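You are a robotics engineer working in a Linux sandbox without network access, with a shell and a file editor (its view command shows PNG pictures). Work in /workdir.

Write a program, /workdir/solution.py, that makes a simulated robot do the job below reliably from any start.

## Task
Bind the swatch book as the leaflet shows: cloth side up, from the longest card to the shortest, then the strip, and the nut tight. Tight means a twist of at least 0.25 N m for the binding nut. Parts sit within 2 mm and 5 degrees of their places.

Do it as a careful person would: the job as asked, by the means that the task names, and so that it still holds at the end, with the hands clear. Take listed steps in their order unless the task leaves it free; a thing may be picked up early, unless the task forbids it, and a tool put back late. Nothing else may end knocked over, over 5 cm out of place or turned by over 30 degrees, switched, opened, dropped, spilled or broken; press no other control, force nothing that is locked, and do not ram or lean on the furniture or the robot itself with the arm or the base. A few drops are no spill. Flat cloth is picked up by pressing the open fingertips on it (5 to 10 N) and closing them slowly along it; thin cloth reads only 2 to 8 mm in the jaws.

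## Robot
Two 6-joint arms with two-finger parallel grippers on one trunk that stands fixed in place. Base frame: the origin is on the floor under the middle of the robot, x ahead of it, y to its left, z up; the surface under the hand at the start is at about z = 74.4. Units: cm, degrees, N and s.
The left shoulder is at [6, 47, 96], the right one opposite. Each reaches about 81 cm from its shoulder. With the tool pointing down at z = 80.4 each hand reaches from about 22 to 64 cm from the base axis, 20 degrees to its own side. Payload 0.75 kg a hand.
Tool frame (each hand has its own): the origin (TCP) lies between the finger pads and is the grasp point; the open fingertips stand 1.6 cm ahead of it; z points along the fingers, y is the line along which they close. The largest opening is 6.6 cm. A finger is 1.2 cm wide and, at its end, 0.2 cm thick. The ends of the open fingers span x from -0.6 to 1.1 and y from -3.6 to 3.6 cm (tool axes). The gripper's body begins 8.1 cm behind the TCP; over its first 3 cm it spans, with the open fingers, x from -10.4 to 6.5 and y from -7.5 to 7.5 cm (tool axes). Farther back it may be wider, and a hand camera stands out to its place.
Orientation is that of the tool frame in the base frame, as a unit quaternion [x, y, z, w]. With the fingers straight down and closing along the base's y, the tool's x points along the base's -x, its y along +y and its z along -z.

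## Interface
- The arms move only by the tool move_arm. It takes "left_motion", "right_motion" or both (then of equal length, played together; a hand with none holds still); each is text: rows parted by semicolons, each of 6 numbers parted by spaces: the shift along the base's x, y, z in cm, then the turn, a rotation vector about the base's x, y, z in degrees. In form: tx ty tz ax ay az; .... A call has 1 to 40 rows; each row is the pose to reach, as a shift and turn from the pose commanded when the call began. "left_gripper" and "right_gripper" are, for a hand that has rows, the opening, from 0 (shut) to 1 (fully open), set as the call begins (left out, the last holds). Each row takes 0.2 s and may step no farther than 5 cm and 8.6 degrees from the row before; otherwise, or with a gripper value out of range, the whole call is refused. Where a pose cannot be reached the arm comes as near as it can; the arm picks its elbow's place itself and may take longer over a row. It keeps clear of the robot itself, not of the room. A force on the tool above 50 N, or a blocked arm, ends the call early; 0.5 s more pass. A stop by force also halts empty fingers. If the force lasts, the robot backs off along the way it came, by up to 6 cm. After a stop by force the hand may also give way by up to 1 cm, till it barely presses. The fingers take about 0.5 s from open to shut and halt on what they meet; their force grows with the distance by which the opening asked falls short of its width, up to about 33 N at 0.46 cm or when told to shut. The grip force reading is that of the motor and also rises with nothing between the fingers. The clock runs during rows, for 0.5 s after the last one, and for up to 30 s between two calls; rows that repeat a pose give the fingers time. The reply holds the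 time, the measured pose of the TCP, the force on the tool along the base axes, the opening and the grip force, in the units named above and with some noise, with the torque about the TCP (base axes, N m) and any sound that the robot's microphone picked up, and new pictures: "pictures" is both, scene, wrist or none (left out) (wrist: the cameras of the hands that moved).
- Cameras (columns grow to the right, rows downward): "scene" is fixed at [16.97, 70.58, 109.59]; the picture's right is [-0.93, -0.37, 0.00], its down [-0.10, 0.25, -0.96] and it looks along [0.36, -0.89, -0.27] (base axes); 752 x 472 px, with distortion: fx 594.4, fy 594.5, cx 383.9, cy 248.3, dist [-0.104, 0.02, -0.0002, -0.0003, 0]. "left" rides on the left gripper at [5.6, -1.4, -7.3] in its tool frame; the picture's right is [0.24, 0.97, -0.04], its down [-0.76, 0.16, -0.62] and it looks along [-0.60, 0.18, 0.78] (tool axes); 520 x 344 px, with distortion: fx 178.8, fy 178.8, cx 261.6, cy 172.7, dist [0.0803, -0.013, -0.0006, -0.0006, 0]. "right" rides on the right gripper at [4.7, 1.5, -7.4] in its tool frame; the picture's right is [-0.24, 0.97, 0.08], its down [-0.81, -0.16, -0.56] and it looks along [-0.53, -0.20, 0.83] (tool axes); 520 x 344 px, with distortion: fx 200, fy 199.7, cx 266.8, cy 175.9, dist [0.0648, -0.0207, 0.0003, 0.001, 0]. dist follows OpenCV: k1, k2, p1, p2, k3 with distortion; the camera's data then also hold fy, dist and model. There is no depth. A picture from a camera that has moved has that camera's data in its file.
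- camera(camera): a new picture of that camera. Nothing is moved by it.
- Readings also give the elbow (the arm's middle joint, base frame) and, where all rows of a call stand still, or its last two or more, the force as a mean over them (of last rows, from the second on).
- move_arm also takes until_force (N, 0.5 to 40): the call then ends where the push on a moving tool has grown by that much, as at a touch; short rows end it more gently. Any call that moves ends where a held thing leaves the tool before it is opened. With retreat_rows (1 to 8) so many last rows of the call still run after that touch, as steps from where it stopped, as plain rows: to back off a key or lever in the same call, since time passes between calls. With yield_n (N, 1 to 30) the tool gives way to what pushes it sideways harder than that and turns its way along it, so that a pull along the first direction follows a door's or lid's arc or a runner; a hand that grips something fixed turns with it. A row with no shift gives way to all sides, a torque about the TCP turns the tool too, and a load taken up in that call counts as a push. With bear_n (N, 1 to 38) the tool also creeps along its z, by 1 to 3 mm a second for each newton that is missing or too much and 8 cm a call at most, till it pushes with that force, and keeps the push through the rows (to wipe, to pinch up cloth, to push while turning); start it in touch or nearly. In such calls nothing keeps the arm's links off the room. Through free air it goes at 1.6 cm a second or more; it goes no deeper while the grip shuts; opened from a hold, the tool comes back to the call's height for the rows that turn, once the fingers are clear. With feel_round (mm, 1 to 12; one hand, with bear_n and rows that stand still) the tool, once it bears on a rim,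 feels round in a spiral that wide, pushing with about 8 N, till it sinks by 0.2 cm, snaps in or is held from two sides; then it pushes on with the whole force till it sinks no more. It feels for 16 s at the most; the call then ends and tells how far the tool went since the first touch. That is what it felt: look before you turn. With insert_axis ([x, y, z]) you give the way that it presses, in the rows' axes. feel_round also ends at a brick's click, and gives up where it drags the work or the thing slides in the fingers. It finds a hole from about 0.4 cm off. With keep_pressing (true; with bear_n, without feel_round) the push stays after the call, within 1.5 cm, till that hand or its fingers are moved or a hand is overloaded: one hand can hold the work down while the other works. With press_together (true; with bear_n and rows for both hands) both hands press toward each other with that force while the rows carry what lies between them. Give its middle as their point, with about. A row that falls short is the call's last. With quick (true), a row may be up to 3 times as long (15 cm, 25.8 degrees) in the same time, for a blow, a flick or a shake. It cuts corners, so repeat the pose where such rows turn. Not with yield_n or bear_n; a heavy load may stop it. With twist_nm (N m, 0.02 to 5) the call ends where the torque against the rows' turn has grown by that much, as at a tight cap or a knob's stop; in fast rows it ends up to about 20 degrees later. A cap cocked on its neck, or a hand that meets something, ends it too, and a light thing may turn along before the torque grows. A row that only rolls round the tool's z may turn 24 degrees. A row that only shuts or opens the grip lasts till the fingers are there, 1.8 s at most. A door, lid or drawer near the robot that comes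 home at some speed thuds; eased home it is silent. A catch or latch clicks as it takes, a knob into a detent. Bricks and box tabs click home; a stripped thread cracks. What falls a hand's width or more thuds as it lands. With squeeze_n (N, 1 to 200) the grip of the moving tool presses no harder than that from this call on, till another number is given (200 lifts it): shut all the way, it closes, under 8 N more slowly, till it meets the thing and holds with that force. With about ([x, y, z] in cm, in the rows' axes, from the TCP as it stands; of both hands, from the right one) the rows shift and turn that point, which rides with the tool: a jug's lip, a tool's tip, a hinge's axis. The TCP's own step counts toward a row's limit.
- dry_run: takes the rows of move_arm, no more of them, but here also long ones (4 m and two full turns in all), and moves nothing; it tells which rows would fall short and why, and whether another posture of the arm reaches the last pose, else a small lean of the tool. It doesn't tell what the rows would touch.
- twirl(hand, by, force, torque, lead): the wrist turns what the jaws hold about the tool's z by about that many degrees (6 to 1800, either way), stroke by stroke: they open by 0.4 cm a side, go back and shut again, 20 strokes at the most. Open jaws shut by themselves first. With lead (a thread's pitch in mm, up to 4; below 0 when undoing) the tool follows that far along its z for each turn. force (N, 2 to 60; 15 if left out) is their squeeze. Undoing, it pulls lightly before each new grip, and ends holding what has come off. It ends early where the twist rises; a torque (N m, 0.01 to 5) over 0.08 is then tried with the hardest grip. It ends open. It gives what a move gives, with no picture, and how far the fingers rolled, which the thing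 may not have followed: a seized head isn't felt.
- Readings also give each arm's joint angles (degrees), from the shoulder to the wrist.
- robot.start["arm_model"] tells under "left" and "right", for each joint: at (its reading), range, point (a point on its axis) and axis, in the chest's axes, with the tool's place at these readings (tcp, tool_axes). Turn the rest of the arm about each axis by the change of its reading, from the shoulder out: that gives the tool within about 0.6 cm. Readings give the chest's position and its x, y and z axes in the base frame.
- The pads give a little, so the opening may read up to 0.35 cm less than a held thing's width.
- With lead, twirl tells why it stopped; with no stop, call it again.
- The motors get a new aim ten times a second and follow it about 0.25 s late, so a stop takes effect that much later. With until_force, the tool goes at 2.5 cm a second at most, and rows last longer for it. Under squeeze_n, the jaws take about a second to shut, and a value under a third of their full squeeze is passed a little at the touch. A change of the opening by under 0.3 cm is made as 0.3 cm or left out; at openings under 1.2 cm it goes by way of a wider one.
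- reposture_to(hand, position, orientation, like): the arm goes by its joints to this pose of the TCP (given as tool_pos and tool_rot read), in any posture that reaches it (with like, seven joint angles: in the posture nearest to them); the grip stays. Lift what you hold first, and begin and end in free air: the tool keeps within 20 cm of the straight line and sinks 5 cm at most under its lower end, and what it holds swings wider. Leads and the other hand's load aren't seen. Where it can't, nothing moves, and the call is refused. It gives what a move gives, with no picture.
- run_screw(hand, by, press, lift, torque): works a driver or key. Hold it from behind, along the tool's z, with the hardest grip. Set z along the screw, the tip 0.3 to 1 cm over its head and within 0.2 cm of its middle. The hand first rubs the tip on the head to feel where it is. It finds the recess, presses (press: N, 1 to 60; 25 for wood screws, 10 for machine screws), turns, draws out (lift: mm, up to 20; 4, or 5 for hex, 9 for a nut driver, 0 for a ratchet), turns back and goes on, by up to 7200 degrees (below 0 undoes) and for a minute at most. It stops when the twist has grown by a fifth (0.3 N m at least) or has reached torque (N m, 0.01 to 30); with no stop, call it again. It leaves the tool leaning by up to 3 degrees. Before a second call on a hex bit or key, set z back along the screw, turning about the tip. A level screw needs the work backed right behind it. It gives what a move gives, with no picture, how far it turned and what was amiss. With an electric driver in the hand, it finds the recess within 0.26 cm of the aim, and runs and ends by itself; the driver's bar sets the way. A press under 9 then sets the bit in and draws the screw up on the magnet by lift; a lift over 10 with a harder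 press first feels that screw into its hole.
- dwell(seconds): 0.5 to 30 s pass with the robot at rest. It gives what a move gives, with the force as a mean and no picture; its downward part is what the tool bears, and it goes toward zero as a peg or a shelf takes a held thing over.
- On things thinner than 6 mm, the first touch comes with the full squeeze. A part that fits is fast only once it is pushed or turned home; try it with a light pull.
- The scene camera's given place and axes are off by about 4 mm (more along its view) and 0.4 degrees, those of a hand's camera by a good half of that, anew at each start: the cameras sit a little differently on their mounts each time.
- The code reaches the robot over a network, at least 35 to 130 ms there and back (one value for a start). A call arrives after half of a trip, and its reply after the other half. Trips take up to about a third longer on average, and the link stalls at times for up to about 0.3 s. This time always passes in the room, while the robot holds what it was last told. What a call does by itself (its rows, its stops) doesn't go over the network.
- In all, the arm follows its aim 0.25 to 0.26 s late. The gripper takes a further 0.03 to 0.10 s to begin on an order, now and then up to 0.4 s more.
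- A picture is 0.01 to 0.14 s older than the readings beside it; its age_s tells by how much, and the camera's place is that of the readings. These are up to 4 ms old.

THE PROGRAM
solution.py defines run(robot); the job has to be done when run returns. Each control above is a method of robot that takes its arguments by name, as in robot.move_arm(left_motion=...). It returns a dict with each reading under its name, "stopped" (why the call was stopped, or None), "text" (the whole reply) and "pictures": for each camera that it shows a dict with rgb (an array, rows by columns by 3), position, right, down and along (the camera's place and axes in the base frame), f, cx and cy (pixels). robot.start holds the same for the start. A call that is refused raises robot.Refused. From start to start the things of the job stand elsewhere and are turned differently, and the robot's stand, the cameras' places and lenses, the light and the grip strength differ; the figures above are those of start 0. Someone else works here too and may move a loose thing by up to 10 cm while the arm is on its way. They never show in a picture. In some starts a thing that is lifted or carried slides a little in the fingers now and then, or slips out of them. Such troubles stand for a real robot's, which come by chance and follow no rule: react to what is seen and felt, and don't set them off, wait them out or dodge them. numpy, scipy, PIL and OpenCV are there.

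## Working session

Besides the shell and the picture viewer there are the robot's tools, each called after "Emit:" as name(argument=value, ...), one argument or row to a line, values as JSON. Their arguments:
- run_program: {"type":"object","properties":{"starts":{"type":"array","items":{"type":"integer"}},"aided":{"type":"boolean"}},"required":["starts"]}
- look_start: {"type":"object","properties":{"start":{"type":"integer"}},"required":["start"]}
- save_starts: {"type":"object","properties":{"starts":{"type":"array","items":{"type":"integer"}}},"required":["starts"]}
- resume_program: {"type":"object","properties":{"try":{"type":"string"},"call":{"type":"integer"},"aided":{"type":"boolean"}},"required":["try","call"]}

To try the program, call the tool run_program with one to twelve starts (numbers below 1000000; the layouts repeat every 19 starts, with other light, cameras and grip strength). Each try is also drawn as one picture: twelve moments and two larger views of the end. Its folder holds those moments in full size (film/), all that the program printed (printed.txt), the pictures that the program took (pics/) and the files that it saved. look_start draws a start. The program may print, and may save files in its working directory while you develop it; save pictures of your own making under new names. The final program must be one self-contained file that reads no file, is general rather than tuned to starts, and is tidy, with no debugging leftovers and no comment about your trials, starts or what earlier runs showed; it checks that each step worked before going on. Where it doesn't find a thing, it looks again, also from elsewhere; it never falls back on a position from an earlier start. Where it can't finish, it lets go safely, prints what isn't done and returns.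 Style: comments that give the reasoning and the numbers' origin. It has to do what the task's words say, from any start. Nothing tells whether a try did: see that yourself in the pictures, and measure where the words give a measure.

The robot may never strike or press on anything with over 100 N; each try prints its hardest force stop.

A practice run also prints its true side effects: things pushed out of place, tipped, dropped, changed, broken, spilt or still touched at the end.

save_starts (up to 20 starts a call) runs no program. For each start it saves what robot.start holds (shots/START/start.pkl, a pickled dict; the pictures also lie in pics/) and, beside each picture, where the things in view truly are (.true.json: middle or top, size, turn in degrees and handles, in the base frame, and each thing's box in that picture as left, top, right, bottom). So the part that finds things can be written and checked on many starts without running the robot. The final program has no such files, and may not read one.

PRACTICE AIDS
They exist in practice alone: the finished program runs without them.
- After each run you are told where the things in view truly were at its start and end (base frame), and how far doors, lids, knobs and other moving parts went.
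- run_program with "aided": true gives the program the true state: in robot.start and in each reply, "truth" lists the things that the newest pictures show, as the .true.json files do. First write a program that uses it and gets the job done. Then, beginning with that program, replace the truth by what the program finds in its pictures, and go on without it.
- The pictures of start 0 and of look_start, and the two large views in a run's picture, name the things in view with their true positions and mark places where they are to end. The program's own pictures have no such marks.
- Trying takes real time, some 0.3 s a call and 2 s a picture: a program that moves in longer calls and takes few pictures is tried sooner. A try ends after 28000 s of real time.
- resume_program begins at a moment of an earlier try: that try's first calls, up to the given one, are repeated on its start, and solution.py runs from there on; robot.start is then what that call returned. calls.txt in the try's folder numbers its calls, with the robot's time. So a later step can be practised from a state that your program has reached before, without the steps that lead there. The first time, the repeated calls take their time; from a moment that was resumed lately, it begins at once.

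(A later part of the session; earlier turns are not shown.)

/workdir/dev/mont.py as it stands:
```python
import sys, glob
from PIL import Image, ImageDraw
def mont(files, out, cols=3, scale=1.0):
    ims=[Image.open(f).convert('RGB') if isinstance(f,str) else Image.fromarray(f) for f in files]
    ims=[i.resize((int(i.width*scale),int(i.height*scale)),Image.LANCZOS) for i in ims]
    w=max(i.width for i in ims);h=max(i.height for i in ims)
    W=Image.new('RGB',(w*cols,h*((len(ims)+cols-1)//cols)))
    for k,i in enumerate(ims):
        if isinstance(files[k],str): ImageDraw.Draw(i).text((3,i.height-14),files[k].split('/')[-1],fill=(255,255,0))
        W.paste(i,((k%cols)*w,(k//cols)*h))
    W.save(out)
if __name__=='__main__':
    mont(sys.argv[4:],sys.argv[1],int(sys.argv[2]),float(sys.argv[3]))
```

```bash
cd /workdir && cat src/p1.py src/p2.py
```

```text
import copy

import cv2
import numpy as np
from scipy.optimize import least_squares, linear_sum_assignment
from scipy.spatial.transform import Rotation

DEG = np.pi / 180


class Failed(Exception):
    """A step that could not be done."""


def pose(shift=(0, 0, 0), turn=(0, 0, 0)):
    """4 x 4 transform from a shift and a rotation vector."""
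    T = np.eye(4)
    T[:3, :3] = cv2.Rodrigues(np.array(turn, float))[0]
    T[:3, 3] = shift
    return T


def at(x=0., y=0., z=0., yaw=0.):
    return pose((x, y, z), (0, 0, yaw))


def pitch(angle):
    return pose(turn=(0, angle, 0))


def inv(T):
    return np.linalg.inv(T)


def apply(T, points):
    return np.asarray(points, float) @ T[:3, :3].T + T[:3, 3]


def rotvec(T):
    return Rotation.from_matrix(T[:3, :3]).as_rotvec()


def yaw_of(T):
    return np.arctan2(-T[0, 1], T[1, 1])


def tilt_of(T):
    return np.arccos(np.clip(T[2, 2], -1, 1))


def level(T):
    return at(*T[:3, 3], yaw_of(T))


def wrap(angle):
    return (angle + np.pi) % (2 * np.pi) - np.pi


def norm(v):
    return np.linalg.norm(v, axis=-1)


def unit(v):
    return v / (norm(v)[..., None] + 1e-9)


class Arm:
    """One arm: its kinematics, the errors of its readings, and moves that allow for its soft joints."""

    # A joint starts to move only when its aim leads it by about this much (friction).
    FRICTION = np.array([.3, .72, .42, .1, .1, .32]) * DEG

    def __init__(self, robot, name):
        self.robot, self.name = robot, name
        self.side = 1 if name == 'left' else -1
        model = robot.start['arm_model'][name]
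        points = np.array(model['point'])
        self.shoulder = np.round(points[1] + robot.start['chest position'], 1)
        self.upper, self.fore = norm(points[3] - points[1]), norm(points[5] - points[3])
        self.hand = norm(model['tcp'] - points[5])
        # The upper arm is cranked: it leans by a fixed angle more than the shoulder reads.
        elbow, outward = points[3] - points[1], unit((points[5] - points[1])[:2])
        self.crank = np.arctan2(elbow[:2] @ outward, elbow[2]) - model['at'][1] * DEG
        self.limits = np.delete(model['range'], 2, axis=0) * DEG
        # Errors found by calibration: joint zeros (6), camera in the tool (3), foot of the arm (3).
        self.errors = np.zeros(12)
        self.friction, self.drift = self.FRICTION.copy(), np.zeros(6)
        self.aim = None
        self.read(robot.start)
        picture = robot.start['pictures'][name]
        axes = np.array([picture['right'], picture['down'], picture['along']]).T
        self.mount = inv(self.reading) @ pose(picture['position'], rotvec(axes))

    def forward(self, q):
        return (at(*self.shoulder, q[0]) @ pitch(q[1] + self.crank) @ at(z=self.upper)
                @ pitch(q[2] - self.crank) @ at(z=self.fore, yaw=q[3])
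                @ pitch(q[4]) @ at(z=self.hand, yaw=q[5]))

    def wrist(self, T):
        return T[:3, 3] - self.hand * T[:3, 2] - self.shoulder

    def inverse(self, T):
        w = self.wrist(T)
        bend = np.arccos(np.clip((w @ w - self.upper ** 2 - self.fore ** 2) / (2 * self.upper * self.fore), -1, 1))
        waist = np.arctan2(w[1], w[0])
        rise = (np.arctan2(norm(w[:2]), w[2])
                - np.arctan2(self.fore * np.sin(bend), self.upper + self.fore * np.cos(bend)))
        M = inv(at(yaw=waist) @ pitch(rise + bend)) @ T
        return np.array([waist, rise - self.crank, bend + self.crank, np.arctan2(M[1, 2], M[0, 2]),
                         tilt_of(M), np.arctan2(M[2, 1], -M[2, 0])])

    def true_pose(self, q):
        return at(*self.errors[9:]) @ self.forward(q + self.errors[:6])

    def joints_for(self, T):
        q = self.inverse(at(*-self.errors[9:]) @ T) - self.errors[:6]
        q[5] = wrap(q[5])
        return q

    @property
    def tool(self):
        return self.true_pose(self.q)

    def spare_reach(self, T):
        """How many cm farther the wrist could go at this pose; below 0 it is out of reach."""
        bend = 16 * DEG + max(self.errors[2], 0)
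        return (self.upper + self.fore) * np.cos(bend / 2) - norm(self.wrist(T) - self.errors[9:])

    def read(self, reply):
        self.reply = reply
        self.reading = pose(reply[self.name + '_tool_pos'],
                            Rotation.from_quat(reply[self.name + '_tool_rot']).as_rotvec())
        self.q = self.inverse(self.reading)
        self.width = reply[self.name + '_gripper_width']

    def sag(self, q):
        """The lead that shoulder and elbow need to carry the arm's weight: it grows with the lever."""
        lever = self.upper * np.sin(q[1] + self.crank) + self.fore * np.sin(q[1] + q[2])
        return np.array([0, -1.35 * lever / 55, -.5, 0, 0, 0]) * DEG + self.drift

    def reposture(self, T):
        """Go by the joints to a pose as read. After it the arm's aim is known exactly."""
        self.read(self.robot.reposture_to(hand=self.name, position=T[:3, 3].tolist(),
                                          orientation=Rotation.from_matrix(T[:3, :3]).as_quat().tolist()))
        self.aim = T

    def send(self, aims, opening=None, **options):
        rows = [np.r_[T[:3, 3] - self.aim[:3, 3], rotvec(T @ inv(self.aim)) / DEG] for T in aims]
        options[self.name + '_motion'] = '; '.join(' '.join('%.4f' % v for v in row) for row in rows)
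        if opening is not None:
            options[self.name + '_gripper'] = float(np.clip(opening / OPENING, 0, 1))
        self.read(self.robot.move_arm(**options))
        self.aim = aims[-1]
        if self.reply['stopped']:
            self.aim = self.forward(self.q + self.sag(self.q))
        return not self.reply['stopped']

    def move(self, goal, step=3., learn=True, **options):
        """Move the joints evenly to a true pose, each led by its friction and its load."""
        end = self.joints_for(goal)
        end[2] = max(end[2], self.crank + 12 * DEG)
        end = np.clip(end, self.limits[:, 0] + DEG, self.limits[:, 1] - DEG)
        start, way = self.q, end - self.q
        sense = np.clip(way / (.08 * DEG), -1, 1)
        lead = sense * self.friction
        marks = [self.forward(start + way * s) for s in np.linspace(0, 1, 9)]
        count = max(max(norm(b[:3, 3] - a[:3, 3]) / step, norm(rotvec(b @ inv(a))) / (8 * DEG))
                    for a, b in zip(marks, marks[1:])) * 8
        shares = np.linspace(0, 1, int(count) + 2)
        if count > 1:
            shares = np.r_[shares[:-1], 1 - .3 * shares[1], 1]
        aims = [self.forward(q + lead + self.sag(q)) for q in start + shares[:, None] * way]
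        slack = aims[0][:3, 3] - self.aim[:3, 3]
        aims[:0] = [at(*slack * s) @ self.aim for s in np.linspace(0, 1, int(norm(slack) / 4) + 2)[1:-1]]
        for i in range(0, len(aims), 20):
            if not self.send(aims[i:i + 20], **options):
                return False
        if learn:
            miss = np.clip(end - self.q, -.5 * DEG, .5 * DEG)
            self.drift += .15 * miss
            self.friction = np.clip(self.friction + .05 * miss * sense, .6 * self.FRICTION, 1.5 * self.FRICTION)
        return True

    def grip(self, opening, rows=3, **options):
        return self.send([self.aim] * rows, opening, **options)

    def look(self):
        self.send([self.aim], pictures='wrist')
        return View(self, self.reply['pictures'][self.name])


OPENING = 6.6
DOWN = pitch(np.pi)
```

```bash
cd /workdir && cat src/p3.py src/p4.py
```

```text
# Corners of one finger with its knuckle, from its inner face outward (tool axes).
FINGER = np.array([[.6, 0, 1.6], [.6, .3, 1.6], [-.6, 0, 1.6], [-.6, .3, 1.6], [1.1, 2.2, -2.2], [1.3, 3.6, -3],
                   [1.3, 4.2, -4.3], [1.3, 3.5, -5.5], [-1.3, 4.2, -4.3], [-1.3, 3.5, -5.5], [1.3, 0, -6],
                   [-1.6, 0, -6], [-1.6, 0, -7.5], [1, 0, -7.5], [0, 3, -7.5]])


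class View:
    """A hand camera's picture, placed by the arm's calibration as it stands."""

    def __init__(self, arm, picture):
        self.arm, self.q, self.rgb = arm, arm.q, picture['rgb']
        self.focal = np.array([picture['f'], picture['fy']])
        self.centre = np.array([picture['cx'], picture['cy']])
        self.dist = np.array(picture['dist'], float)
        self.smooth = cv2.GaussianBlur(self.rgb.astype(np.float32), (0, 0), .7)
        self.free = np.pad(np.ones(np.subtract(self.rgb.shape[:2], 6), np.uint8), 3)
        self.place()
        for side in (-1, 1):
            self.hide(apply(self.tool, (FINGER + [0, arm.width / 2, 0]) * [1, side, 1]), 5)

    def placed(self):
        tool = self.arm.true_pose(self.q)
        return tool, tool @ at(*self.arm.errors[6:9]) @ self.arm.mount

    def place(self):
        self.tool, self.camera = self.placed()
        self.eye = self.camera[:3, 3]

    def hide(self, corners, margin):
        """Rule out what lies behind a convex body."""
        points = np.concatenate([s * corners[:, None] + (1 - s) * corners for s in (0, .2, .35, .5)]).reshape(-1, 3)
        ahead = (points - self.eye) @ self.camera[:3, 2] > .3
        if ahead.any():
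            hull = cv2.convexHull(self.project(points[ahead]).round().astype(np.int32))
            cv2.fillConvexPoly(self.free, hull, 0)
            cv2.polylines(self.free, [hull], True, 0, 2 * margin)

    def project(self, points):
        local = (points - self.eye) @ self.camera[:3, :3]
        x = local[..., :2] / np.maximum(local[..., 2:], .05)
        r2 = np.minimum((x * x).sum(-1, keepdims=True), 3.)
        k = self.dist
        skew = 2 * k[2:4] * x[..., :1] * x[..., 1:] + k[3:1:-1] * (r2 + 2 * x * x)
        return (x * (1 + k[0] * r2 + k[1] * r2 ** 2) + np.clip(skew, -.05, .05)) * self.focal + self.centre

    def sees(self, points):
        pixel = np.clip(self.project(points), 0, np.subtract(self.free.shape[::-1], 1)).round().astype(int)
        return (self.free[pixel[..., 1], pixel[..., 0]] > 0) & (unit(points - self.eye) @ self.camera[:3, 2] > .53)

    def rays(self, pixels):
        """Directions of pixels in the camera's own axes."""
        K = np.array([[self.focal[0], 0, self.centre[0]], [0, self.focal[1], self.centre[1]], [0, 0, 1]])
        x = cv2.undistortPointsIter(np.array(pixels, float).reshape(-1, 1, 2), K, self.dist, None, None, (3, 30, 1e-6))
        return unit(np.c_[x[:, 0], np.ones(len(x))])

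    def colours(self, points):
        pixels = self.project(points).astype(np.float32)
        found = cv2.remap(self.smooth, pixels.reshape(len(pixels), -1, 2), None, cv2.INTER_LINEAR,
                          borderMode=cv2.BORDER_REPLICATE)
        return found.reshape(points.shape)

    def from_above(self, z, slant=2.2):
        """The picture drawn onto the level z: colours, where they are valid, and their places."""
        span = (self.eye[2] - z) * np.sqrt(slant ** 2 - 1)
        low = np.maximum(np.floor(self.eye[:2] - span), MAP_LOW)
        high = np.minimum(np.ceil(self.eye[:2] + span), MAP_HIGH)
        points = grid(low, high, z, MAP_RES)
        valid = self.sees(points) & (norm(points[..., :2] - self.eye[:2]) < span)
        return self.colours(points), valid, points


MAP_LOW, MAP_HIGH, MAP_RES = np.array([8, -65]), np.array([88, 65]), 8


def grid(low, high, z, res):
    x, y = np.meshgrid(np.arange(low[0], high[0], 1 / res), np.arange(low[1], high[1], 1 / res), indexing='ij')
    return np.dstack([x, y, np.full_like(x, z)])


def match_views(views, z):
    """Features seen twice, as rows (view, view, ray, ray). Drawn from above, all views look alike."""
    sift, features, rows = cv2.SIFT_create(contrastThreshold=.015), [], []
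    for index, view in enumerate(views):
        image, valid, points = view.from_above(z, 2.6)
        keys, marks = sift.detectAndCompute(cv2.cvtColor(image, cv2.COLOR_RGB2GRAY).astype(np.uint8),
                                            cv2.erode(valid.astype(np.uint8), np.ones((7, 7))))
        if len(keys) > 1:
            places = points[0, 0] + np.array([(k.pt[1], k.pt[0], 0) for k in keys]) / MAP_RES
            features.append((index, places, view.rays(view.project(places)), marks,
                             np.array([k.angle * DEG for k in keys]), np.array([k.size for k in keys])))
    for n, (i, places, rays, marks, angles, sizes) in enumerate(features):
        for j, places2, rays2, marks2, angles2, _ in features[:n]:
            gap = np.sqrt(np.abs((marks ** 2).sum(1)[:, None] + (marks2 ** 2).sum(1) - 2 * marks @ marks2.T))
            gap[(norm(places[:, None] - places2) > 8) | (np.abs(wrap(angles[:, None] - angles2)) > 30 * DEG)] = 999
            best, ranked = gap.argmin(1), np.sort(gap, 1)
            clear = (ranked[:, 0] < 220) & (ranked[:, 0] < .75 * ranked[:, 1]) & (sizes < 16)
            rows += [(i, j, *rays[k], *rays2[best[k]]) for k in np.nonzero(clear)[0]]
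    return np.array(rows)


def calibrate(arms, views, matches):
    """Find the arms' errors that make the rays of matched features meet. Returns the points where they do."""
    i, j = matches[:, :2].T.astype(int)
    readings = np.array([v.arm.forward(v.q)[:3, 3] for v in views])
    spread, first = np.tile(ERROR_SPREAD, len(arms)), np.concatenate([arm.errors for arm in arms])

    def rays(errors):
        for arm, values in zip(arms, errors.reshape(len(arms), -1)):
            arm.errors = values.copy()
        for view in views:
            view.place()
        T = np.array([v.camera for v in views])
        return (np.einsum('nij,nj->ni', T[i, :3, :3], matches[:, 2:5]), T[i, :3, 3],
                np.einsum('nij,nj->ni', T[j, :3, :3], matches[:, 5:8]), T[j, :3, 3] - T[i, :3, 3])

    def misses(x, soft):
        a, _, b, base = rays(first + x * spread)
        pixels = 190 * (np.cross(a, b) * base).sum(1) / np.sqrt(norm(np.cross(a, base)) ** 2
                                                                 + norm(np.cross(b, base)) ** 2 + .1)
        # On the whole the tool is where it is read, within some millimetres.
        off = np.array([v.tool[:3, 3] for v in views]) - readings
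        return np.r_[np.sign(pixels) * np.sqrt(np.log1p((pixels / soft) ** 2)), x, off.ravel() / 1.]

    x = np.zeros(len(spread))
    for soft in (8, 2, .7):
        x = least_squares(misses, x, args=(soft,), max_nfev=12).x
    a, eye, b, base = rays(first + x * spread)
    across = np.cross(a, b)
    meet = (norm(across) > .15) & (np.abs((unit(across) * base).sum(1)) < .25)
    depth = (np.cross(base, b) * across).sum(1) / (norm(across) ** 2 + 1e-9)
    return (eye + a * depth[:, None])[meet]


ERROR_SPREAD = np.r_[np.array([1, 1, 1, 3, 2, 3]) * DEG, .03, .03, .03, .3, .3, .3]


# An edge point is a row: place (3), direction (3), outward normal (3) and the mix of colour
# channels that gets brighter along the normal (3); all zero stands for any change of colour.
WHITER, BRIGHTER, ANY = np.array([0, .5, .5]), np.ones(3) / 3, np.zeros(3)


def line(a, b, normal, mix, step=.25):
    a, b = np.array(a, float), np.array(b, float)
    count = max(3, int(norm(b - a) / step))
    return np.c_[np.linspace(a, b, count + 2)[1:-1], np.tile(np.r_[unit(b - a), normal, mix], (count, 1))]


def circle(centre, radius, mix, count=12):
    angles = np.arange(count) * 2 * np.pi / count
    out = np.c_[np.cos(angles), np.sin(angles), 0 * angles]
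    return np.c_[centre + radius * out, np.cross([0, 0, 1], out), out, np.tile(mix, (count, 1))]


def rectangle(back, front, half, mix):
    return np.r_[line([front, -half, 0], [front, half, 0], [1, 0, 0], mix),
                 line([back, -half, 0], [back, half, 0], [-1, 0, 0], mix),
                 line([back, half, 0], [front, half, 0], [0, 1, 0], mix),
                 line([back, -half, 0], [front, -half, 0], [0, -1, 0], mix)]


def facing(edges, eye):
    return ((eye - edges[:, :3]) * edges[:, 6:9]).sum(1) > 0


def silhouette(edges, eye, depth):
    """Where a side face is in view, the outline runs along its lower edge."""
    edges[facing(edges, eye), 2] -= depth
    return edges


def find_edges(view, T, edges, radius):
    """Search across each edge. Gives places, pixels per cm of their shift, misses in pixels and weights."""
    places = apply(T, edges[:, :3])
    seen = view.sees(places)
    edges, places = edges[seen], places[seen]
    if not seen.any():
        return places, places, places[:, 0], places[:, 0]
    pixels = view.project(places)
    slope = np.stack([(view.project(places + .01 * e) - pixels) / .01 for e in np.eye(3)], 1)
    along = unit(np.einsum('ni,nij->nj', edges[:, 3:6] @ T[:3, :3].T, slope))
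    across = along[:, ::-1] * [1, -1]
    across *= np.sign(np.einsum('ni,nij,nj->n', edges[:, 6:9] @ T[:3, :3].T, slope, across))[:, None]
    steps = np.arange(-radius - 1, radius + 1.01, .5)
    probes = pixels[:, None] + steps[:, None] * across[:, None]
    profile = sum(cv2.remap(view.smooth, (probes + s * along[:, None]).astype(np.float32), None, cv2.INTER_CUBIC,
                            borderMode=cv2.BORDER_REPLICATE) for s in (-.7, .7)) / 2
    change, mix = profile[:, 2:] - profile[:, :-2], edges[:, None, 9:]
    rise = np.where(mix.any(2), (change * mix).sum(2), norm(change) / np.sqrt(3))
    peak = (rise[:, 1:-1] >= rise[:, 2:]) & (rise[:, 1:-1] > rise[:, :-2])
    merit = np.sqrt(np.maximum(peak * rise[:, 1:-1], 0)) * np.exp(-.5 * (steps[2:-2] / radius) ** 2)
    k, n = merit.argmax(1), np.arange(len(places))
    before, top, after = rise[n, k], rise[n, k + 1], rise[n, k + 2]
    miss = steps[k + 2] + np.clip(.25 * (before - after) / np.minimum(before - 2 * top + after, -1e-6), -.5, .5)
    weight = np.clip((top * peak[n, k] - 1.5) / 6, 0, 1)
    return places, np.einsum('nij,nj->ni', slope, across), miss, weight


def fit(T, model, views, spread, radii=(6, 4, 3, 2, 2), anchor=None):
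    """Move a body's pose till its edges lie on the pictures' edges.

    `spread` tells how far it may plausibly shift (3), turn (3) and grow (1), in the axes of `anchor`.
    Returns the pose, the growth, and the share and number of the visible edge points that were found.
    """
    anchor = level(T) if anchor is None else anchor
    start, x, prior = inv(anchor) @ T, np.zeros(7), 1 / np.square(spread)
    for radius in radii:
        rows, misses, weights = [], [], []
        for view in views:
            edges = model(apply(inv(T), view.eye))
            edges[:, :3] *= 1 + x[6]
            places, slope, miss, weight = find_edges(view, T, edges, radius)
            local = slope @ anchor[:3, :3]
            rows.append(np.c_[local, np.cross(apply(inv(anchor), places) - x[:3], local),
                              ((places - T[:3, 3]) * slope).sum(1)])
            misses.append(miss)
            weights.append(weight)
        A, miss, weight = np.concatenate(rows), np.concatenate(misses), np.concatenate(weights)
        step = np.zeros(7)
        for soft in (radius, radius / 2, radius / 4):
            w = weight / (1 + ((miss - A @ step) / soft) ** 2) / radius
            step = np.linalg.solve(A.T @ (A * w[:, None]) + np.diag(prior), A.T @ (miss * w) - prior * x)
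        x += step
        T = anchor @ pose(x[:3], x[3:6]) @ start
    found = (weight * (np.abs(miss - A @ step) < 1.)).sum()
    return T, x[6], found / max(len(miss), 1), found


class Part:
    """A part of the book. Its frame lies on its top face at the middle hole, with x toward the head."""

    def __init__(self, name, kind, scale, T, length=0.):
        self.name, self.kind, self.scale, self.T, self.length = name, kind, scale, T, length

    def edges(self, eye):
        eye = eye / self.scale
        if self.kind == 'back':
            edges = [silhouette(rectangle(BACK_HEAD - BACK_LENGTH, BACK_HEAD, BACK_HALF, BRIGHTER), eye, THICK['back'])]
        elif self.kind == 'nut':
            edges = [silhouette(circle([0, 0, 0], NUT_RADIUS, ANY, 36), eye, THICK['nut']), circle([0, 0, 0], .3, ANY)]
        elif self.kind == 'strip':
            edges = [silhouette(rectangle(-HEAD, HEAD, HALF, ANY), eye, THICK['strip'])]
            edges += [circle([0, y, 0], r, BRIGHTER) for y, r in HOLES]
        else:
            tail, half = HEAD - self.length, HALF - RIM
            edges = [rectangle(tail, HEAD, HALF, -WHITER), line([CLOTH, -half, 0], [CLOTH, half, 0], [1, 0, 0], WHITER)]
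            edges += [line([tail + .5, s * half, 0], [CLOTH, s * half, 0], [0, s, 0], WHITER) for s in (1, -1)]
            edges += [circle([0, y, 0], r, WHITER) for y, r in HOLES]
        edges = np.concatenate(edges)
        edges[:, :3] *= self.scale
        return edges

    @property
    def thick(self):
        return THICK[self.kind] * self.scale

    @property
    def half(self):
        return {'back': BACK_HALF, 'nut': NUT_RADIUS}.get(self.kind, HALF) * self.scale

    @property
    def head(self):
        return {'back': BACK_HEAD, 'nut': NUT_RADIUS}.get(self.kind, HEAD) * self.scale

    @property
    def tail(self):
        return self.head - self.length * self.scale

    def corners(self, T=None):
        box = [[x, y, z] for x in (self.head, self.tail) for y in (self.half, -self.half) for z in (0, -self.thick)]
        return apply(self.T if T is None else T, box)


HEAD, HALF, RIM, CLOTH = 1.3, 2.8, .15, -1.35
HOLES = ((0, .33), (1.9, .23), (-1.9, .23))
BACK_HEAD, BACK_LENGTH, BACK_HALF = 1.9, 18.4, 3.4
NUT_RADIUS = 1.25
POST_HEIGHT, PIN_HEIGHT = 3.8, 2.6
THICK = {'back': .4, 'card': .3, 'strip': .8, 'nut': 1.4}
CARD_LENGTHS = (16.5, 14.5, 12.5, 10.5, 8.5, 6.5)


def find_fingers(arm, views):
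    """Find how the camera truly sits in the hand: in the mean of many pictures only the open fingers stay sharp."""
    outline = (([.79, 3.31, 1.58], [-.2, 3.32, 1.58], [0, -1, 0]), ([-.2, 3.32, 1.58], [-.47, 3.32, 0], [0, -1, 0]),
               ([.79, 3.31, 1.58], [1, 3.9, .6], [1, 0, 1]))
    edges = np.concatenate([line(a * m, b * m, n * m, BRIGHTER, .15)
                            for m in np.array([[1, 1, 1], [1, -1, 1]]) for a, b, n in outline])
    mean = copy.copy(views[0])
    mean.smooth, mean.free = np.mean([v.smooth for v in views], 0), np.ones_like(mean.free)
    T, _, share, _ = fit(mean.tool, lambda eye: edges.copy(), [mean], [1, 1, 1] + [1e-5] * 4,
                         (14, 10, 6, 4, 2, 2), mean.tool)
    arm.errors[6:9] -= apply(inv(mean.tool), T[:3, 3])
    return share
```

```bash
cd /workdir && cat src/p6.py dev/e10.py dev/dbg.py dev/rec.py dev/mk.sh dev/off.py dev/m.py
```

```text
class Lost(Failed):
    """A part is not where it was last seen."""


FLIP = pose(turn=(np.pi, 0, 0))
TIP, PAD = 1.6, .3


def grasp(part, back=0., lean=0., turn=0., flat=False):
    """The tool's pose in the part's frame."""
    if part.kind == 'back':
        height, bite = (POST_HEIGHT - .9) * part.scale, .8
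    elif part.kind == 'card':
        height, bite = -part.thick / 2, part.thick / 2 if flat else .55
    else:
        height, bite = -part.thick / 2, part.thick / 2 - .1 - .5 * abs(np.sin(lean))
    return at(-back, 0, height, turn) @ pitch(lean) @ FLIP @ at(0 if part.kind == 'nut' else -PAD, 0, bite - TIP)


class Hands:
    def track(self, part, view, radii=(12, 8, 5, 3, 2, 2)):
        T, _, share, count = fit(part.T, part.edges, [view], [.5, .5, .15, .004, .004, .05, 1e-5], radii)
        print('  track', part.name, six(inv(part.T) @ T), '%.2f %d' % (share, count))  #DBG
        part.T = level(T)

    def in_hand(self, arm, part):
        view = arm.look()
        T, _, share, count = fit(view.tool @ part.held, part.edges, [view], [.3, .1, .2, .02, .1, .03, 1e-5],
                                 anchor=view.tool @ at(PAD, 0, 1))
        part.T, part.held = T, inv(view.tool) @ T
        print('  hand', six(part.held @ FLIP), '%.2f %d' % (share, count), arm.width)  #DBG
        view.hide(part.corners(), 4)
        return view

    def settle(self, arm, goal, within, tries=6):
        for _ in range(tries):
            arm.move(goal, step=1)
            if np.all(np.abs(apply(inv(goal), arm.tool[:3, 3])) < within):
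                return True
        return False

    def pick(self, arm, part, G, flat=False):
        opening = {'back': 1.9, 'nut': 2 * part.half + 1.2}.get(part.kind, OPENING)
        for height in (7, 3, 1.4):
            arm.move(at(z=height + (part.kind == 'back')) @ part.T @ G, opening=opening)
            view = arm.look()
            self.track(part, view)
        snap(part.name + ' hover', view, [part])  #DBG
        self.settle(arm, part.T @ G, (.2, .08, .12))
        if flat:
            arm.move(at(z=-.25) @ part.T @ G, learn=False)
        print('  err', six(inv(part.T @ G) @ arm.tool), arm.reply[arm.name + '_force'])  #DBG
        arm.grip(0, 6, squeeze_n=20)
        part.held = inv(arm.tool) @ part.T
        arm.move(at(z=7) @ part.T @ G, step=1.5)
        view = self.in_hand(arm, part)
        snap(part.name + ' lifted', view, [part])  #DBG

    def lay(self, arm, part, T, gap):
        arm.move(at(z=7) @ T @ inv(part.held))
        self.in_hand(arm, part)
        arm.move(at(z=1.5) @ T @ inv(part.held))
        arm.move(at(z=gap) @ T @ inv(part.held), step=.5)
        arm.grip(arm.width + 1)
        arm.move(at(z=7) @ arm.tool)
        part.T = T

    def thread(self, arm, part, height):
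        back = self.back
        top = POST_HEIGHT * back.scale + part.thick

        def goal(z, x=0):
            return back.T @ at(x, 0, top + z) @ inv(part.held)

        def above():
            return (inv(back.T) @ arm.tool @ part.held)[2, 3] - top

        for x, z in ((-4, 2.5), (-2, .9)):
            arm.move(goal(z, x))
            view = self.in_hand(arm, part)
            self.track(back, view)
        snap(part.name + ' over', view, [part, back])  #DBG
        for _ in range(10):
            arm.move(goal(.5), learn=False)
            self.track(back, self.in_hand(arm, part))
            self.settle(arm, goal(.25), (.07, .07, .2), 4)
            for depth in (-.5, -.9):
                arm.move(goal(depth), step=.25, learn=False)
                print('  peck', (inv(back.T @ at(z=top)) @ arm.tool @ part.held)[:3, 3], arm.reply[arm.name + '_force'])  #DBG
                if above() > -.12 or above() < -.4:
                    break
            view = self.in_hand(arm, part)
            self.track(back, view)
            if above() < -.35 or part.kind == 'nut':
                break
        snap(part.name + ' on', view, [part, back])  #DBG
        if part.kind == 'nut':
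            return
        tips = (inv(part.held) @ at(PAD, 0, TIP))[2, 3]
        end = height + max(part.thick, -tips) + .2 - top
        for z in np.linspace(-.9, end, 3):
            arm.move(goal(z), step=.4, learn=False)
        print('  down', above() - end)  #DBG
        arm.grip(arm.width + .8)
        arm.move(at(z=6) @ arm.tool, step=1.5)
        view = arm.look()
        self.track(back, view)
        part.T = back.T @ at(z=height + part.thick)
        self.track(part, view)
        snap(part.name + ' done', view, [part, back])  #DBG
FLIP=pose(turn=(np.pi,0,0))
SURVEY=((26,36,96,0,0),(40,38,96,0,0),(49,26,96,0,12),(46,10,95,-15,15),(36,0,94,0,0),(24,10,94,0,0),(38,14,88,60,15),(36,18,88,-80,-15),(40,20,89,-160,0))
def run(robot):
    A=[Arm(robot,n) for n in ('right','left')]; V=[View(a,robot.start['pictures'][a.name]) for a in A]
    park=lambda a:at(24,34*a.side,96)@DOWN
    for a in A: a.reposture(park(a))
    for a in A:
        for x,y,z,yaw,lean in SURVEY:
            a.move(at(x,y*a.side,z,yaw*a.side*DEG)@pitch(-lean*DEG)@DOWN); V.append(a.look())
        a.move(park(a)); print(find_fingers(a,[v for v in V if v.arm is a]))
    P=calibrate(A,V,match_views(V,76)); print(len(P),np.median(P[:,2]),*[np.r_[a.errors[:6]/DEG,a.errors[6:]] for a in A])
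    parts=truth_parts(robot.start['truth']); back=parts['back']; s=back.scale
    for p in parts.values():
        T,g,sh,n=fit(p.T,p.edges,V,[1,1,.5,.01,.01,.1,.03]); print(p.name,six(inv(p.T)@T),'%.3f %.2f %d'%(g,sh,n)); p.T=level(T)
    J=Hands(); J.back=back; height=0; table=back.T[2,3]-back.thick
    a=A[0]; J.pick(a,back,grasp(back)); tell(robot,'back'); J.lay(a,back,at(33.5,0,table+back.thick,np.pi),.1); a.look(); tell(robot,'back'); a.move(park(a))
    for k in ('green','cream','red','grey','purple','black','strip','nut'):
        p=parts[k]; a=A[int(p.T[1,3]>0)]; print(k)
        if k=='strip' and p.T[0,0]>0: p.T=p.T@at(yaw=np.pi)
        if k=='nut': p.T=at(*p.T[:3,3],np.pi)
        J.pick(a,p,grasp(p,.3*(p.kind=='card'),{"purple":20,"strip":20}.get(k,0)*DEG)); tell(robot,k)
        if k in ("black",):
            for i in range(2):
                J.lay(a,p,at(43,35,table+p.thick,np.pi),.6 if i==0 else .2)
                J.pick(a,p,grasp(p,.3,flat=True),True); tell(robot,k)
        J.thread(a,p,height); height+=p.thick; tell(robot,k,'back')
        if k!='nut': a.move(park(a))
    for i in range(3):
        r=robot.twirl(hand=a.name,by=720,lead=1,torque=.35); print([l for l in r['text'].split('\n') if not l.startswith(('left','chest'))]); a.read(r); a.aim=a.forward(a.q+a.sag(a.q)); snap('twirl',a.look()); tell(robot,'nut','back')
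    a.move(at(z=8)@a.tool)
np.set_printoptions(precision=2, suppress=True, linewidth=200)
_N=[0]
def snap(tag,view,parts=(),S=2):
    im=cv2.resize(view.rgb,None,fx=S,fy=S,interpolation=cv2.INTER_CUBIC)
    for p in parts:
        X=apply(p.T,p.edges(apply(inv(p.T),view.eye))[:,:3]); uv=view.project(X)
        for u,ok in zip(((uv+.5)*S).astype(int),view.sees(X)):
            if 0<=u[0]<im.shape[1] and 0<=u[1]<im.shape[0]: im[u[1],u[0]]=(0,255,0) if ok else (255,0,255)
    _N[0]+=1; cv2.putText(im,'%d %s'%(_N[0],tag),(5,im.shape[0]-10),0,.9,(255,255,0),2); cv2.imwrite('d%03d.jpg'%_N[0],im[...,::-1],[1,93])
def six(T): return np.r_[T[:3,3],rotvec(T)/DEG]
def truth_parts(T):
    out={}; LEN=dict(green=16.5,cream=14.5,red=12.5,grey=10.5,purple=8.5,black=6.5)
    s=[t['size'][1]/18.4 for t in T if t['name']=='swatch book back'][0]
    for t in T:
        k=t['name'].split()[0]; c=t['centre']; M=at(*c,(t['yaw']+90)*DEG)
        if t['name']=='swatch book back': out['back']=Part('back','back',s,M@at(s*7.3,0,-1.7*s),18.4)
        elif k in LEN and 'swatch' in t['name']: out[k]=Part(k,'card',s,M@at(s*(LEN[k]/2-1.3),0,.15),LEN[k])
        elif t['name']=='binding strip': out['strip']=Part('strip','strip',s,M@at(0,0,.4*s),2.6)
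        elif t['name']=='binding nut': out['nut']=Part('nut','nut',s,M@at(0,0,.7*s),2.5)
    return out
def tell(robot,*names):
    for n,kw,r in robot.log[::-1]:
        if r.get('truth'):
            print('   truth',[(t['name'][:11],t['centre'],t['yaw'],t['tilt']) for t in r['truth'] if any(k in t['name'] for k in names)]); return
# ---- dev recorder (not part of the final program)
import pickle as _pk
class Rec:
    def __init__(s, robot):
        s._r = robot; s.log = [('start', {}, robot.start)]; s.start = robot.start; s.Refused = robot.Refused
    def __getattr__(s, name):
        f = getattr(s._r, name)
        def g(**kw):
            r = f(**kw)
            s.log.append((name, kw, r))
            return r
        return g
    def save(s):
        with open('log.pkl', 'wb') as fh: _pk.dump(s.log, fh)
_run0 = run
def run(robot):
    rec = Rec(robot)
    globals()['REC'] = rec
    try:
        _run0(rec)
    except Exception:
        import traceback; print(traceback.format_exc())
    finally:
        rec.save()
cd /workdir; cat src/p*.py dev/dbg.py "$@" dev/rec.py > solution.py
import pickle,glob,sys,time
sys.path.insert(0,'/workdir/dev')
from mont import mont
for _f in sorted(glob.glob('/workdir/src/p*.py')): exec(compile(open(_f).read(),_f,'exec'))
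np.set_printoptions(precision=2, suppress=True, linewidth=200)
class Fake:
    def __init__(s,st): s.start=st
def loadrun(d):
    L=pickle.load(open(glob.glob(f'/workdir/runs/{d}*/log.pkl')[0],'rb')); r=Fake(L[0][2]); A=[Arm(r,n) for n in ('right','left')]; V=[]
    for k,(n,kw,rep) in enumerate(L):
        for a in A:
            if a.name+'_tool_pos' in rep: a.read(rep)
            if a.name in rep.get('pictures',{}): v=View(a,rep['pictures'][a.name]); v.truth=rep.get('truth'); v.call=k; v.width=a.width; V.append(v)
    return L,A,V
import sys,glob,cv2
from mont import mont
d=glob.glob(f'/workdir/runs/{sys.argv[1]}*')[0]; N=sys.argv[2:]
ims=[cv2.imread(f'{d}/d{int(n):03d}.jpg')[...,::-1] for n in N]
k=1 if len(N)==1 else .75 if len(N)<=4 else .5
mont([cv2.resize(i,None,fx=k,fy=k,interpolation=cv2.INTER_AREA) for i in ims],'/workdir/v/a.png',1 if k==1 else 2 if k==.75 else 3)
```

```bash
cd /workdir && ls runs/014_start32 | head -80 && grep -n -A60 '^strip' runs/014_start32/printed.txt | tail -130 | cut -c1-260
```

```text
calls.txt
d001.jpg
d002.jpg
d003.jpg
d004.jpg
d005.jpg
d006.jpg
d007.jpg
d008.jpg
d009.jpg
d010.jpg
d011.jpg
d012.jpg
d013.jpg
d014.jpg
d015.jpg
d016.jpg
d017.jpg
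d018.jpg
d019.jpg
d020.jpg
d021.jpg
d022.jpg
d023.jpg
d024.jpg
d025.jpg
d026.jpg
d027.jpg
d028.jpg
d029.jpg
d030.jpg
d031.jpg
d032.jpg
d033.jpg
d034.jpg
d035.jpg
d036.jpg
d037.jpg
d038.jpg
d039.jpg
d040.jpg
d041.jpg
d042.jpg
d043.jpg
d044.jpg
d045.jpg
d046.jpg
d047.jpg
d048.jpg
film
film.png
log.pkl
pics
printed.txt
solution.py
11:strip [-0.11  0.02 -0.29  0.01  0.14  0.5 ] -0.005 0.94 494
12-nut [-0.04 -0.21 -0.11 -0.03 -0.08  0.  ] -0.052 0.82 358
13-  track back [ 0.    0.01  0.07  0.   -0.02 -0.04] 1.00 115
14-  track back [ 0.01 -0.02 -0.02 -0.01 -0.07 -0.04] 1.00 96
15-  track back [-0.01  0.02 -0.01 -0.   -0.06  0.01] 1.00 90
16-  err [-0.03  0.03  0.03  0.01 -0.15  0.05] [0.1, 2.5, -5.1]
17-  hand [ 0.34  0.03  3.6  -0.39 -0.67  0.21] 1.00 52 0.41
18-   truth [('swatch book', [41.9, -0.3, 83.2], 111.0, 0)]
19-  hand [ 0.35  0.03  3.6  -0.39 -0.69  0.23] 1.00 52 0.41
20-   truth [('swatch book', [40.5, 0.0, 76.6], 90.0, 0)]
21-green
22-  track green [ 0.02 -0.    0.07  0.01  0.01  0.03] 0.76 258
23-  track green [ 0.   -0.01  0.01  0.02 -0.01  0.12] 0.78 266
24-  track green [ 0.02  0.   -0.02  0.03 -0.04 -0.02] 0.78 264
25-  err [ 0.02  0.02  0.12  0.07 -0.12 -0.24] [-1.1, 0.1, 2.6]
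26-  hand [0.47 0.02 0.65 0.15 0.28 0.45] 0.54 160 5.14
27-   truth [('green satin', [53.2, 24.7, 83.4], 83.0, 0)]
28-  hand [ 0.42  0.04  0.78  0.93 -1.68  0.68] 0.56 169 5.14
29-  track back [ 0.01 -0.03 -0.01  0.   -0.01 -0.04] 1.00 82
30-  hand [0.51 0.03 0.65 0.99 0.05 0.53] 0.56 165 5.14
31-  track back [ 0.01 -0.02  0.01 -0.   -0.    0.19] 1.00 57
32-  hand [0.53 0.03 0.62 1.14 0.28 0.46] 0.52 155 5.14
33-  track back [-0.02  0.02 -0.01  0.   -0.   -0.1 ] 1.00 39
34-  peck [0.07 0.1  0.03] [1.8, -5.6, 10.5]
35-  hand [0.53 0.03 0.61 1.15 0.34 0.44] 0.52 156 5.14
36-  track back [ 0.01  0.02 -0.01  0.    0.    0.  ] 1.00 39
37-  hand [0.5  0.04 0.65 1.08 0.24 0.49] 0.53 157 5.14
38-  track back [-0.02 -0.04  0.02 -0.   -0.    0.05] 1.00 40
39-  peck [ 0.03  0.06 -0.35] [-8.5, 12.8, 2.8]
40-  peck [-0.03  0.14 -0.69] [-4.9, 9.0, 1.8]
41-  hand [0.54 0.03 0.62 1.32 0.33 0.43] 0.53 158 5.14
42-  track back [-0.06  0.08  0.    0.   -0.    0.23] 1.00 37
43-  down 0.09778504490484607
44-  track back [-0.21  0.04 -0.03 -0.   -0.07  0.1 ] 1.00 200
45-  track green [ 0.   -0.03  0.16 -0.01 -0.04 -0.22] 0.97 327
46-   truth [('swatch book', [40.7, -0.1, 76.6], 90.0, 0), ('green satin', [40.5, -0.1, 75.3], 90.0, 0)]
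47-cream
48-  track cream [ 0.    0.01  0.11  0.01 -0.07  0.01] 0.70 214
49-  track cream [ 0.02 -0.02  0.02  0.01 -0.14 -0.11] 0.71 218
50-  track cream [-0.   -0.   -0.    0.02 -0.19  0.07] 0.70 214
51-  err [ 0.09 -0.02  0.1   0.1   0.25  0.03] [0.9, 0.6, -5.7]
52-  hand [0.51 0.06 0.77 0.38 0.08 0.43] 0.62 167 5.14
53-   truth [('cream cotto', [43.7, -16.0, 83.6], 125.0, 0)]
54-  hand [ 0.56  0.06  0.81  0.18 -0.24  0.49] 0.51 136 5.14
55-  track back [ 0.03 -0.02  0.09  0.    0.   -0.09] 1.00 76
56-  hand [ 0.57  0.06  0.82  0.19 -0.3   0.45] 0.53 143 5.14
57-  track back [ 0.01  0.02  0.02  0.   -0.   -0.1 ] 1.00 55
58-  hand [ 0.54  0.05  0.81  0.08 -0.17  0.45] 0.54 145 5.14
59-  track back [-0.01  0.02 -0.01 -0.    0.    0.07] 1.00 37
60-  peck [-0.05 -0.08 -0.17] [1.6, 0.3, 4.6]
61-  peck [-0.02 -0.1  -0.94] [-8.8, -13.1, 1.9]
62-  hand [ 0.55  0.06  0.84  0.05 -0.29  0.51] 0.53 144 5.14
63-  track back [-0.02 -0.12 -0.   -0.    0.   -0.3 ] 1.00 36
64-  down -0.21545458449832422
65-  track back [ 0.1  -0.17 -0.02  0.01 -0.11 -0.77] 1.00 200
66-  track cream [ 0.01  0.05  0.    0.01 -0.11 -1.07] 0.62 190
67-   truth [('swatch book', [40.6, 0.0, 76.6], 89.0, 0), ('cream cotto', [39.4, -0.1, 75.5], 88.0, 0)]
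68-red
69-  track red [ 0.01  0.01  0.05 -0.01 -0.01  0.23] 0.67 185
70-  track red [-0.01  0.    0.    0.   -0.02 -0.29] 0.74 202
71-  track red [ 0.01 -0.03  0.    0.   -0.03 -0.02] 0.74 202
--
167:strip
168-  track strip [ 0.02 -0.    0.15 -0.   -0.01 -0.06] 1.00 100
169-  track strip [ 0.    0.    0.03  0.   -0.02 -0.01] 0.99 99
170-  track strip [ 0.02  0.02  0.02  0.   -0.02 -0.18] 1.00 100
171-  err [-0.84 -1.76 -2.14  3.62 -0.16 -1.55] [17.4, 12.7, -3.1]
172-  hand [ 1.14  1.93  3.47 -3.75 20.55  2.35] 0.24 23 0.0
173-   truth [('binding str', [59.2, -17.6, 76.6], -147.0, 0)]
174-  hand [ 1.39  1.94  3.45 -3.68 23.86  2.33] 0.33 32 0.0
175-  track back [ 0.   -0.01  0.08 -0.    0.01  0.17] 1.00 58
176-  hand [ 1.53  2.04  3.34 -3.73 31.86  2.09] 0.32 31 0.0
177-  track back [-0.   -0.01  0.03 -0.   -0.01 -0.04] 1.00 59
178-  hand [ 1.58  2.14  3.14 -4.51 22.12  1.08] 0.47 46 0.0
179-  track back [ 0.31  0.01  0.01  0.   -0.02 -0.11] 0.92 66
180-  peck [ 0.04 -0.07 -0.56] [0.0, 2.5, 2.4]
181-  hand [ 1.4   2.34  3.52 -5.27 16.93  1.15] 0.20 20 0.0
182-  track back [-0.17 -0.01 -0.01 -0.    0.    0.16] 0.98 59
183-  down 0.023902998666282205
184-  track back [-0.02  0.02 -0.02  0.   -0.01 -0.01] 0.99 129
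185-  track strip [ 0.17 -0.04 -0.28  0.   -0.   -0.05] 0.92 92
186-   truth [('swatch book', [41.0, -0.1, 76.6], 90.0, 0), ('binding str', [59.2, -17.6, 76.6], -147.0, 0)]
187-nut
188-  track nut [-0.04 -0.02 -0.07  0.    0.01 -0.  ] 0.48 23
189-  track nut [ 0.02  0.06 -0.06  0.    0.   -0.  ] 0.54 25
190-  track nut [-0.05  0.02 -0.02  0.   -0.    0.  ] 0.59 28
191-  err [-0.04 -0.07 -0.15  0.08 -0.01 -0.09] [0.2, -1.4, 11.7]
192-  hand [-0.1  -0.03  0.7   0.16 -5.6   0.14] 0.47 13 2.22
193-   truth [('binding nut', [31.3, -16.5, 82.2], -176.0, 1)]
194-  hand [-0.09 -0.06  0.77  0.28 -8.75  0.25] 0.77 23 2.22
195-  track back [-0.11 -0.02  0.01 -0.   -0.11 -0.04] 1.00 115
196-  hand [-0.09 -0.05  0.79  0.35 -8.88  0.25] 0.66 20 2.22
197-  track back [ 0.02  0.02 -0.02 -0.   -0.15  0.05] 1.00 98
198-  hand [ -0.12  -0.06   0.81   0.48 -10.05   0.32] 0.84 24 2.22
199-  track back [-0.02  0.01 -0.03 -0.   -0.09 -0.19] 1.00 89
200-  peck [-0.01  0.02 -0.47] [2.5, 1.7, 1.9]
201-  hand [ -0.13  -0.07   0.86   0.6  -10.57   0.36] 0.86 24 2.22
202-  track back [-0.02 -0.   -0.   -0.   -0.07 -0.  ] 1.00 88
203-   truth [('swatch book', [41.0, -0.1, 76.6], 90.0, 0), ('binding nut', [33.9, 0.0, 79.4], -175.0, 10)]
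204-['clock: 515.8', 'right_tool_pos: [33.93, 0.31, 79.95]', 'right_tool_rot: [0.313, 0.947, -0.021, -0.074]', 'right_force: [1.5, 2.8, 0.2]', 'right_mean force: [1.9, 2.74, -0.5]', 'right_wrist_torque: [-0.03, -0.06, -0.02]', 'right_gripper_width: 0.0', 'righ
205-   truth [('swatch book', [41.0, -0.3, 76.6], 91.0, 0), ('binding nut', [38.2, -14.6, 75.8], -58.0, 90)]
206-['clock: 518.7', 'right_tool_pos: [33.93, 0.31, 79.95]', 'right_tool_rot: [0.313, 0.947, -0.021, -0.074]', 'right_force: [1.5, 2.6, -0.6]', 'right_mean force: [1.62, 2.87, -0.39]', 'right_wrist_torque: [-0.02, -0.06, 0.04]', 'right_gripper_width: 0.0', 'ri
207-   truth [('swatch book', [41.0, -0.3, 76.6], 91.0, 0), ('binding nut', [38.2, -14.6, 75.8], -58.0, 90)]
208-['clock: 521.5', 'right_tool_pos: [33.93, 0.31, 79.95]', 'right_tool_rot: [0.313, 0.947, -0.021, -0.074]', 'right_force: [1.8, 1.4, -1.1]', 'right_mean force: [1.75, 2.73, -0.15]', 'right_wrist_torque: [-0.03, -0.05, 0.01]', 'right_gripper_width: 0.0', 'ri
209-   truth [('swatch book', [41.0, -0.3, 76.6], 91.0, 0), ('binding nut', [38.2, -14.6, 75.8], -58.0, 90)]
```

View /workdir/start0/pics/000_scene.png

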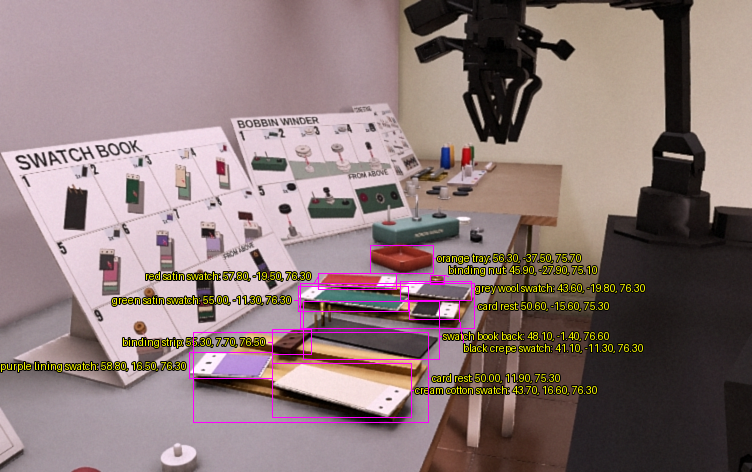

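```bash
cd /workdir/dev && python m.py 014 37 42 43 45 && sed -n 204p ../runs/014_start32/printed.txt
```

```text
['clock: 515.8', 'right_tool_pos: [33.93, 0.31, 79.95]', 'right_tool_rot: [0.313, 0.947, -0.021, -0.074]', 'right_force: [1.5, 2.8, 0.2]', 'right_mean force: [1.9, 2.74, -0.5]', 'right_wrist_torque: [-0.03, -0.06, -0.02]', 'right_gripper_width: 0.0', 'right_finger_force: 0.0', 'right_joint angles: [56.7, 54.3, 0.0, 53.2, 7.8, 77.3, 91.2]', 'right_elbow: [21.29, -23.71, 108.72]', 'fingers rolled: 100.0', 'strokes: 2', 'stopped: the grip shut on nothing']
```

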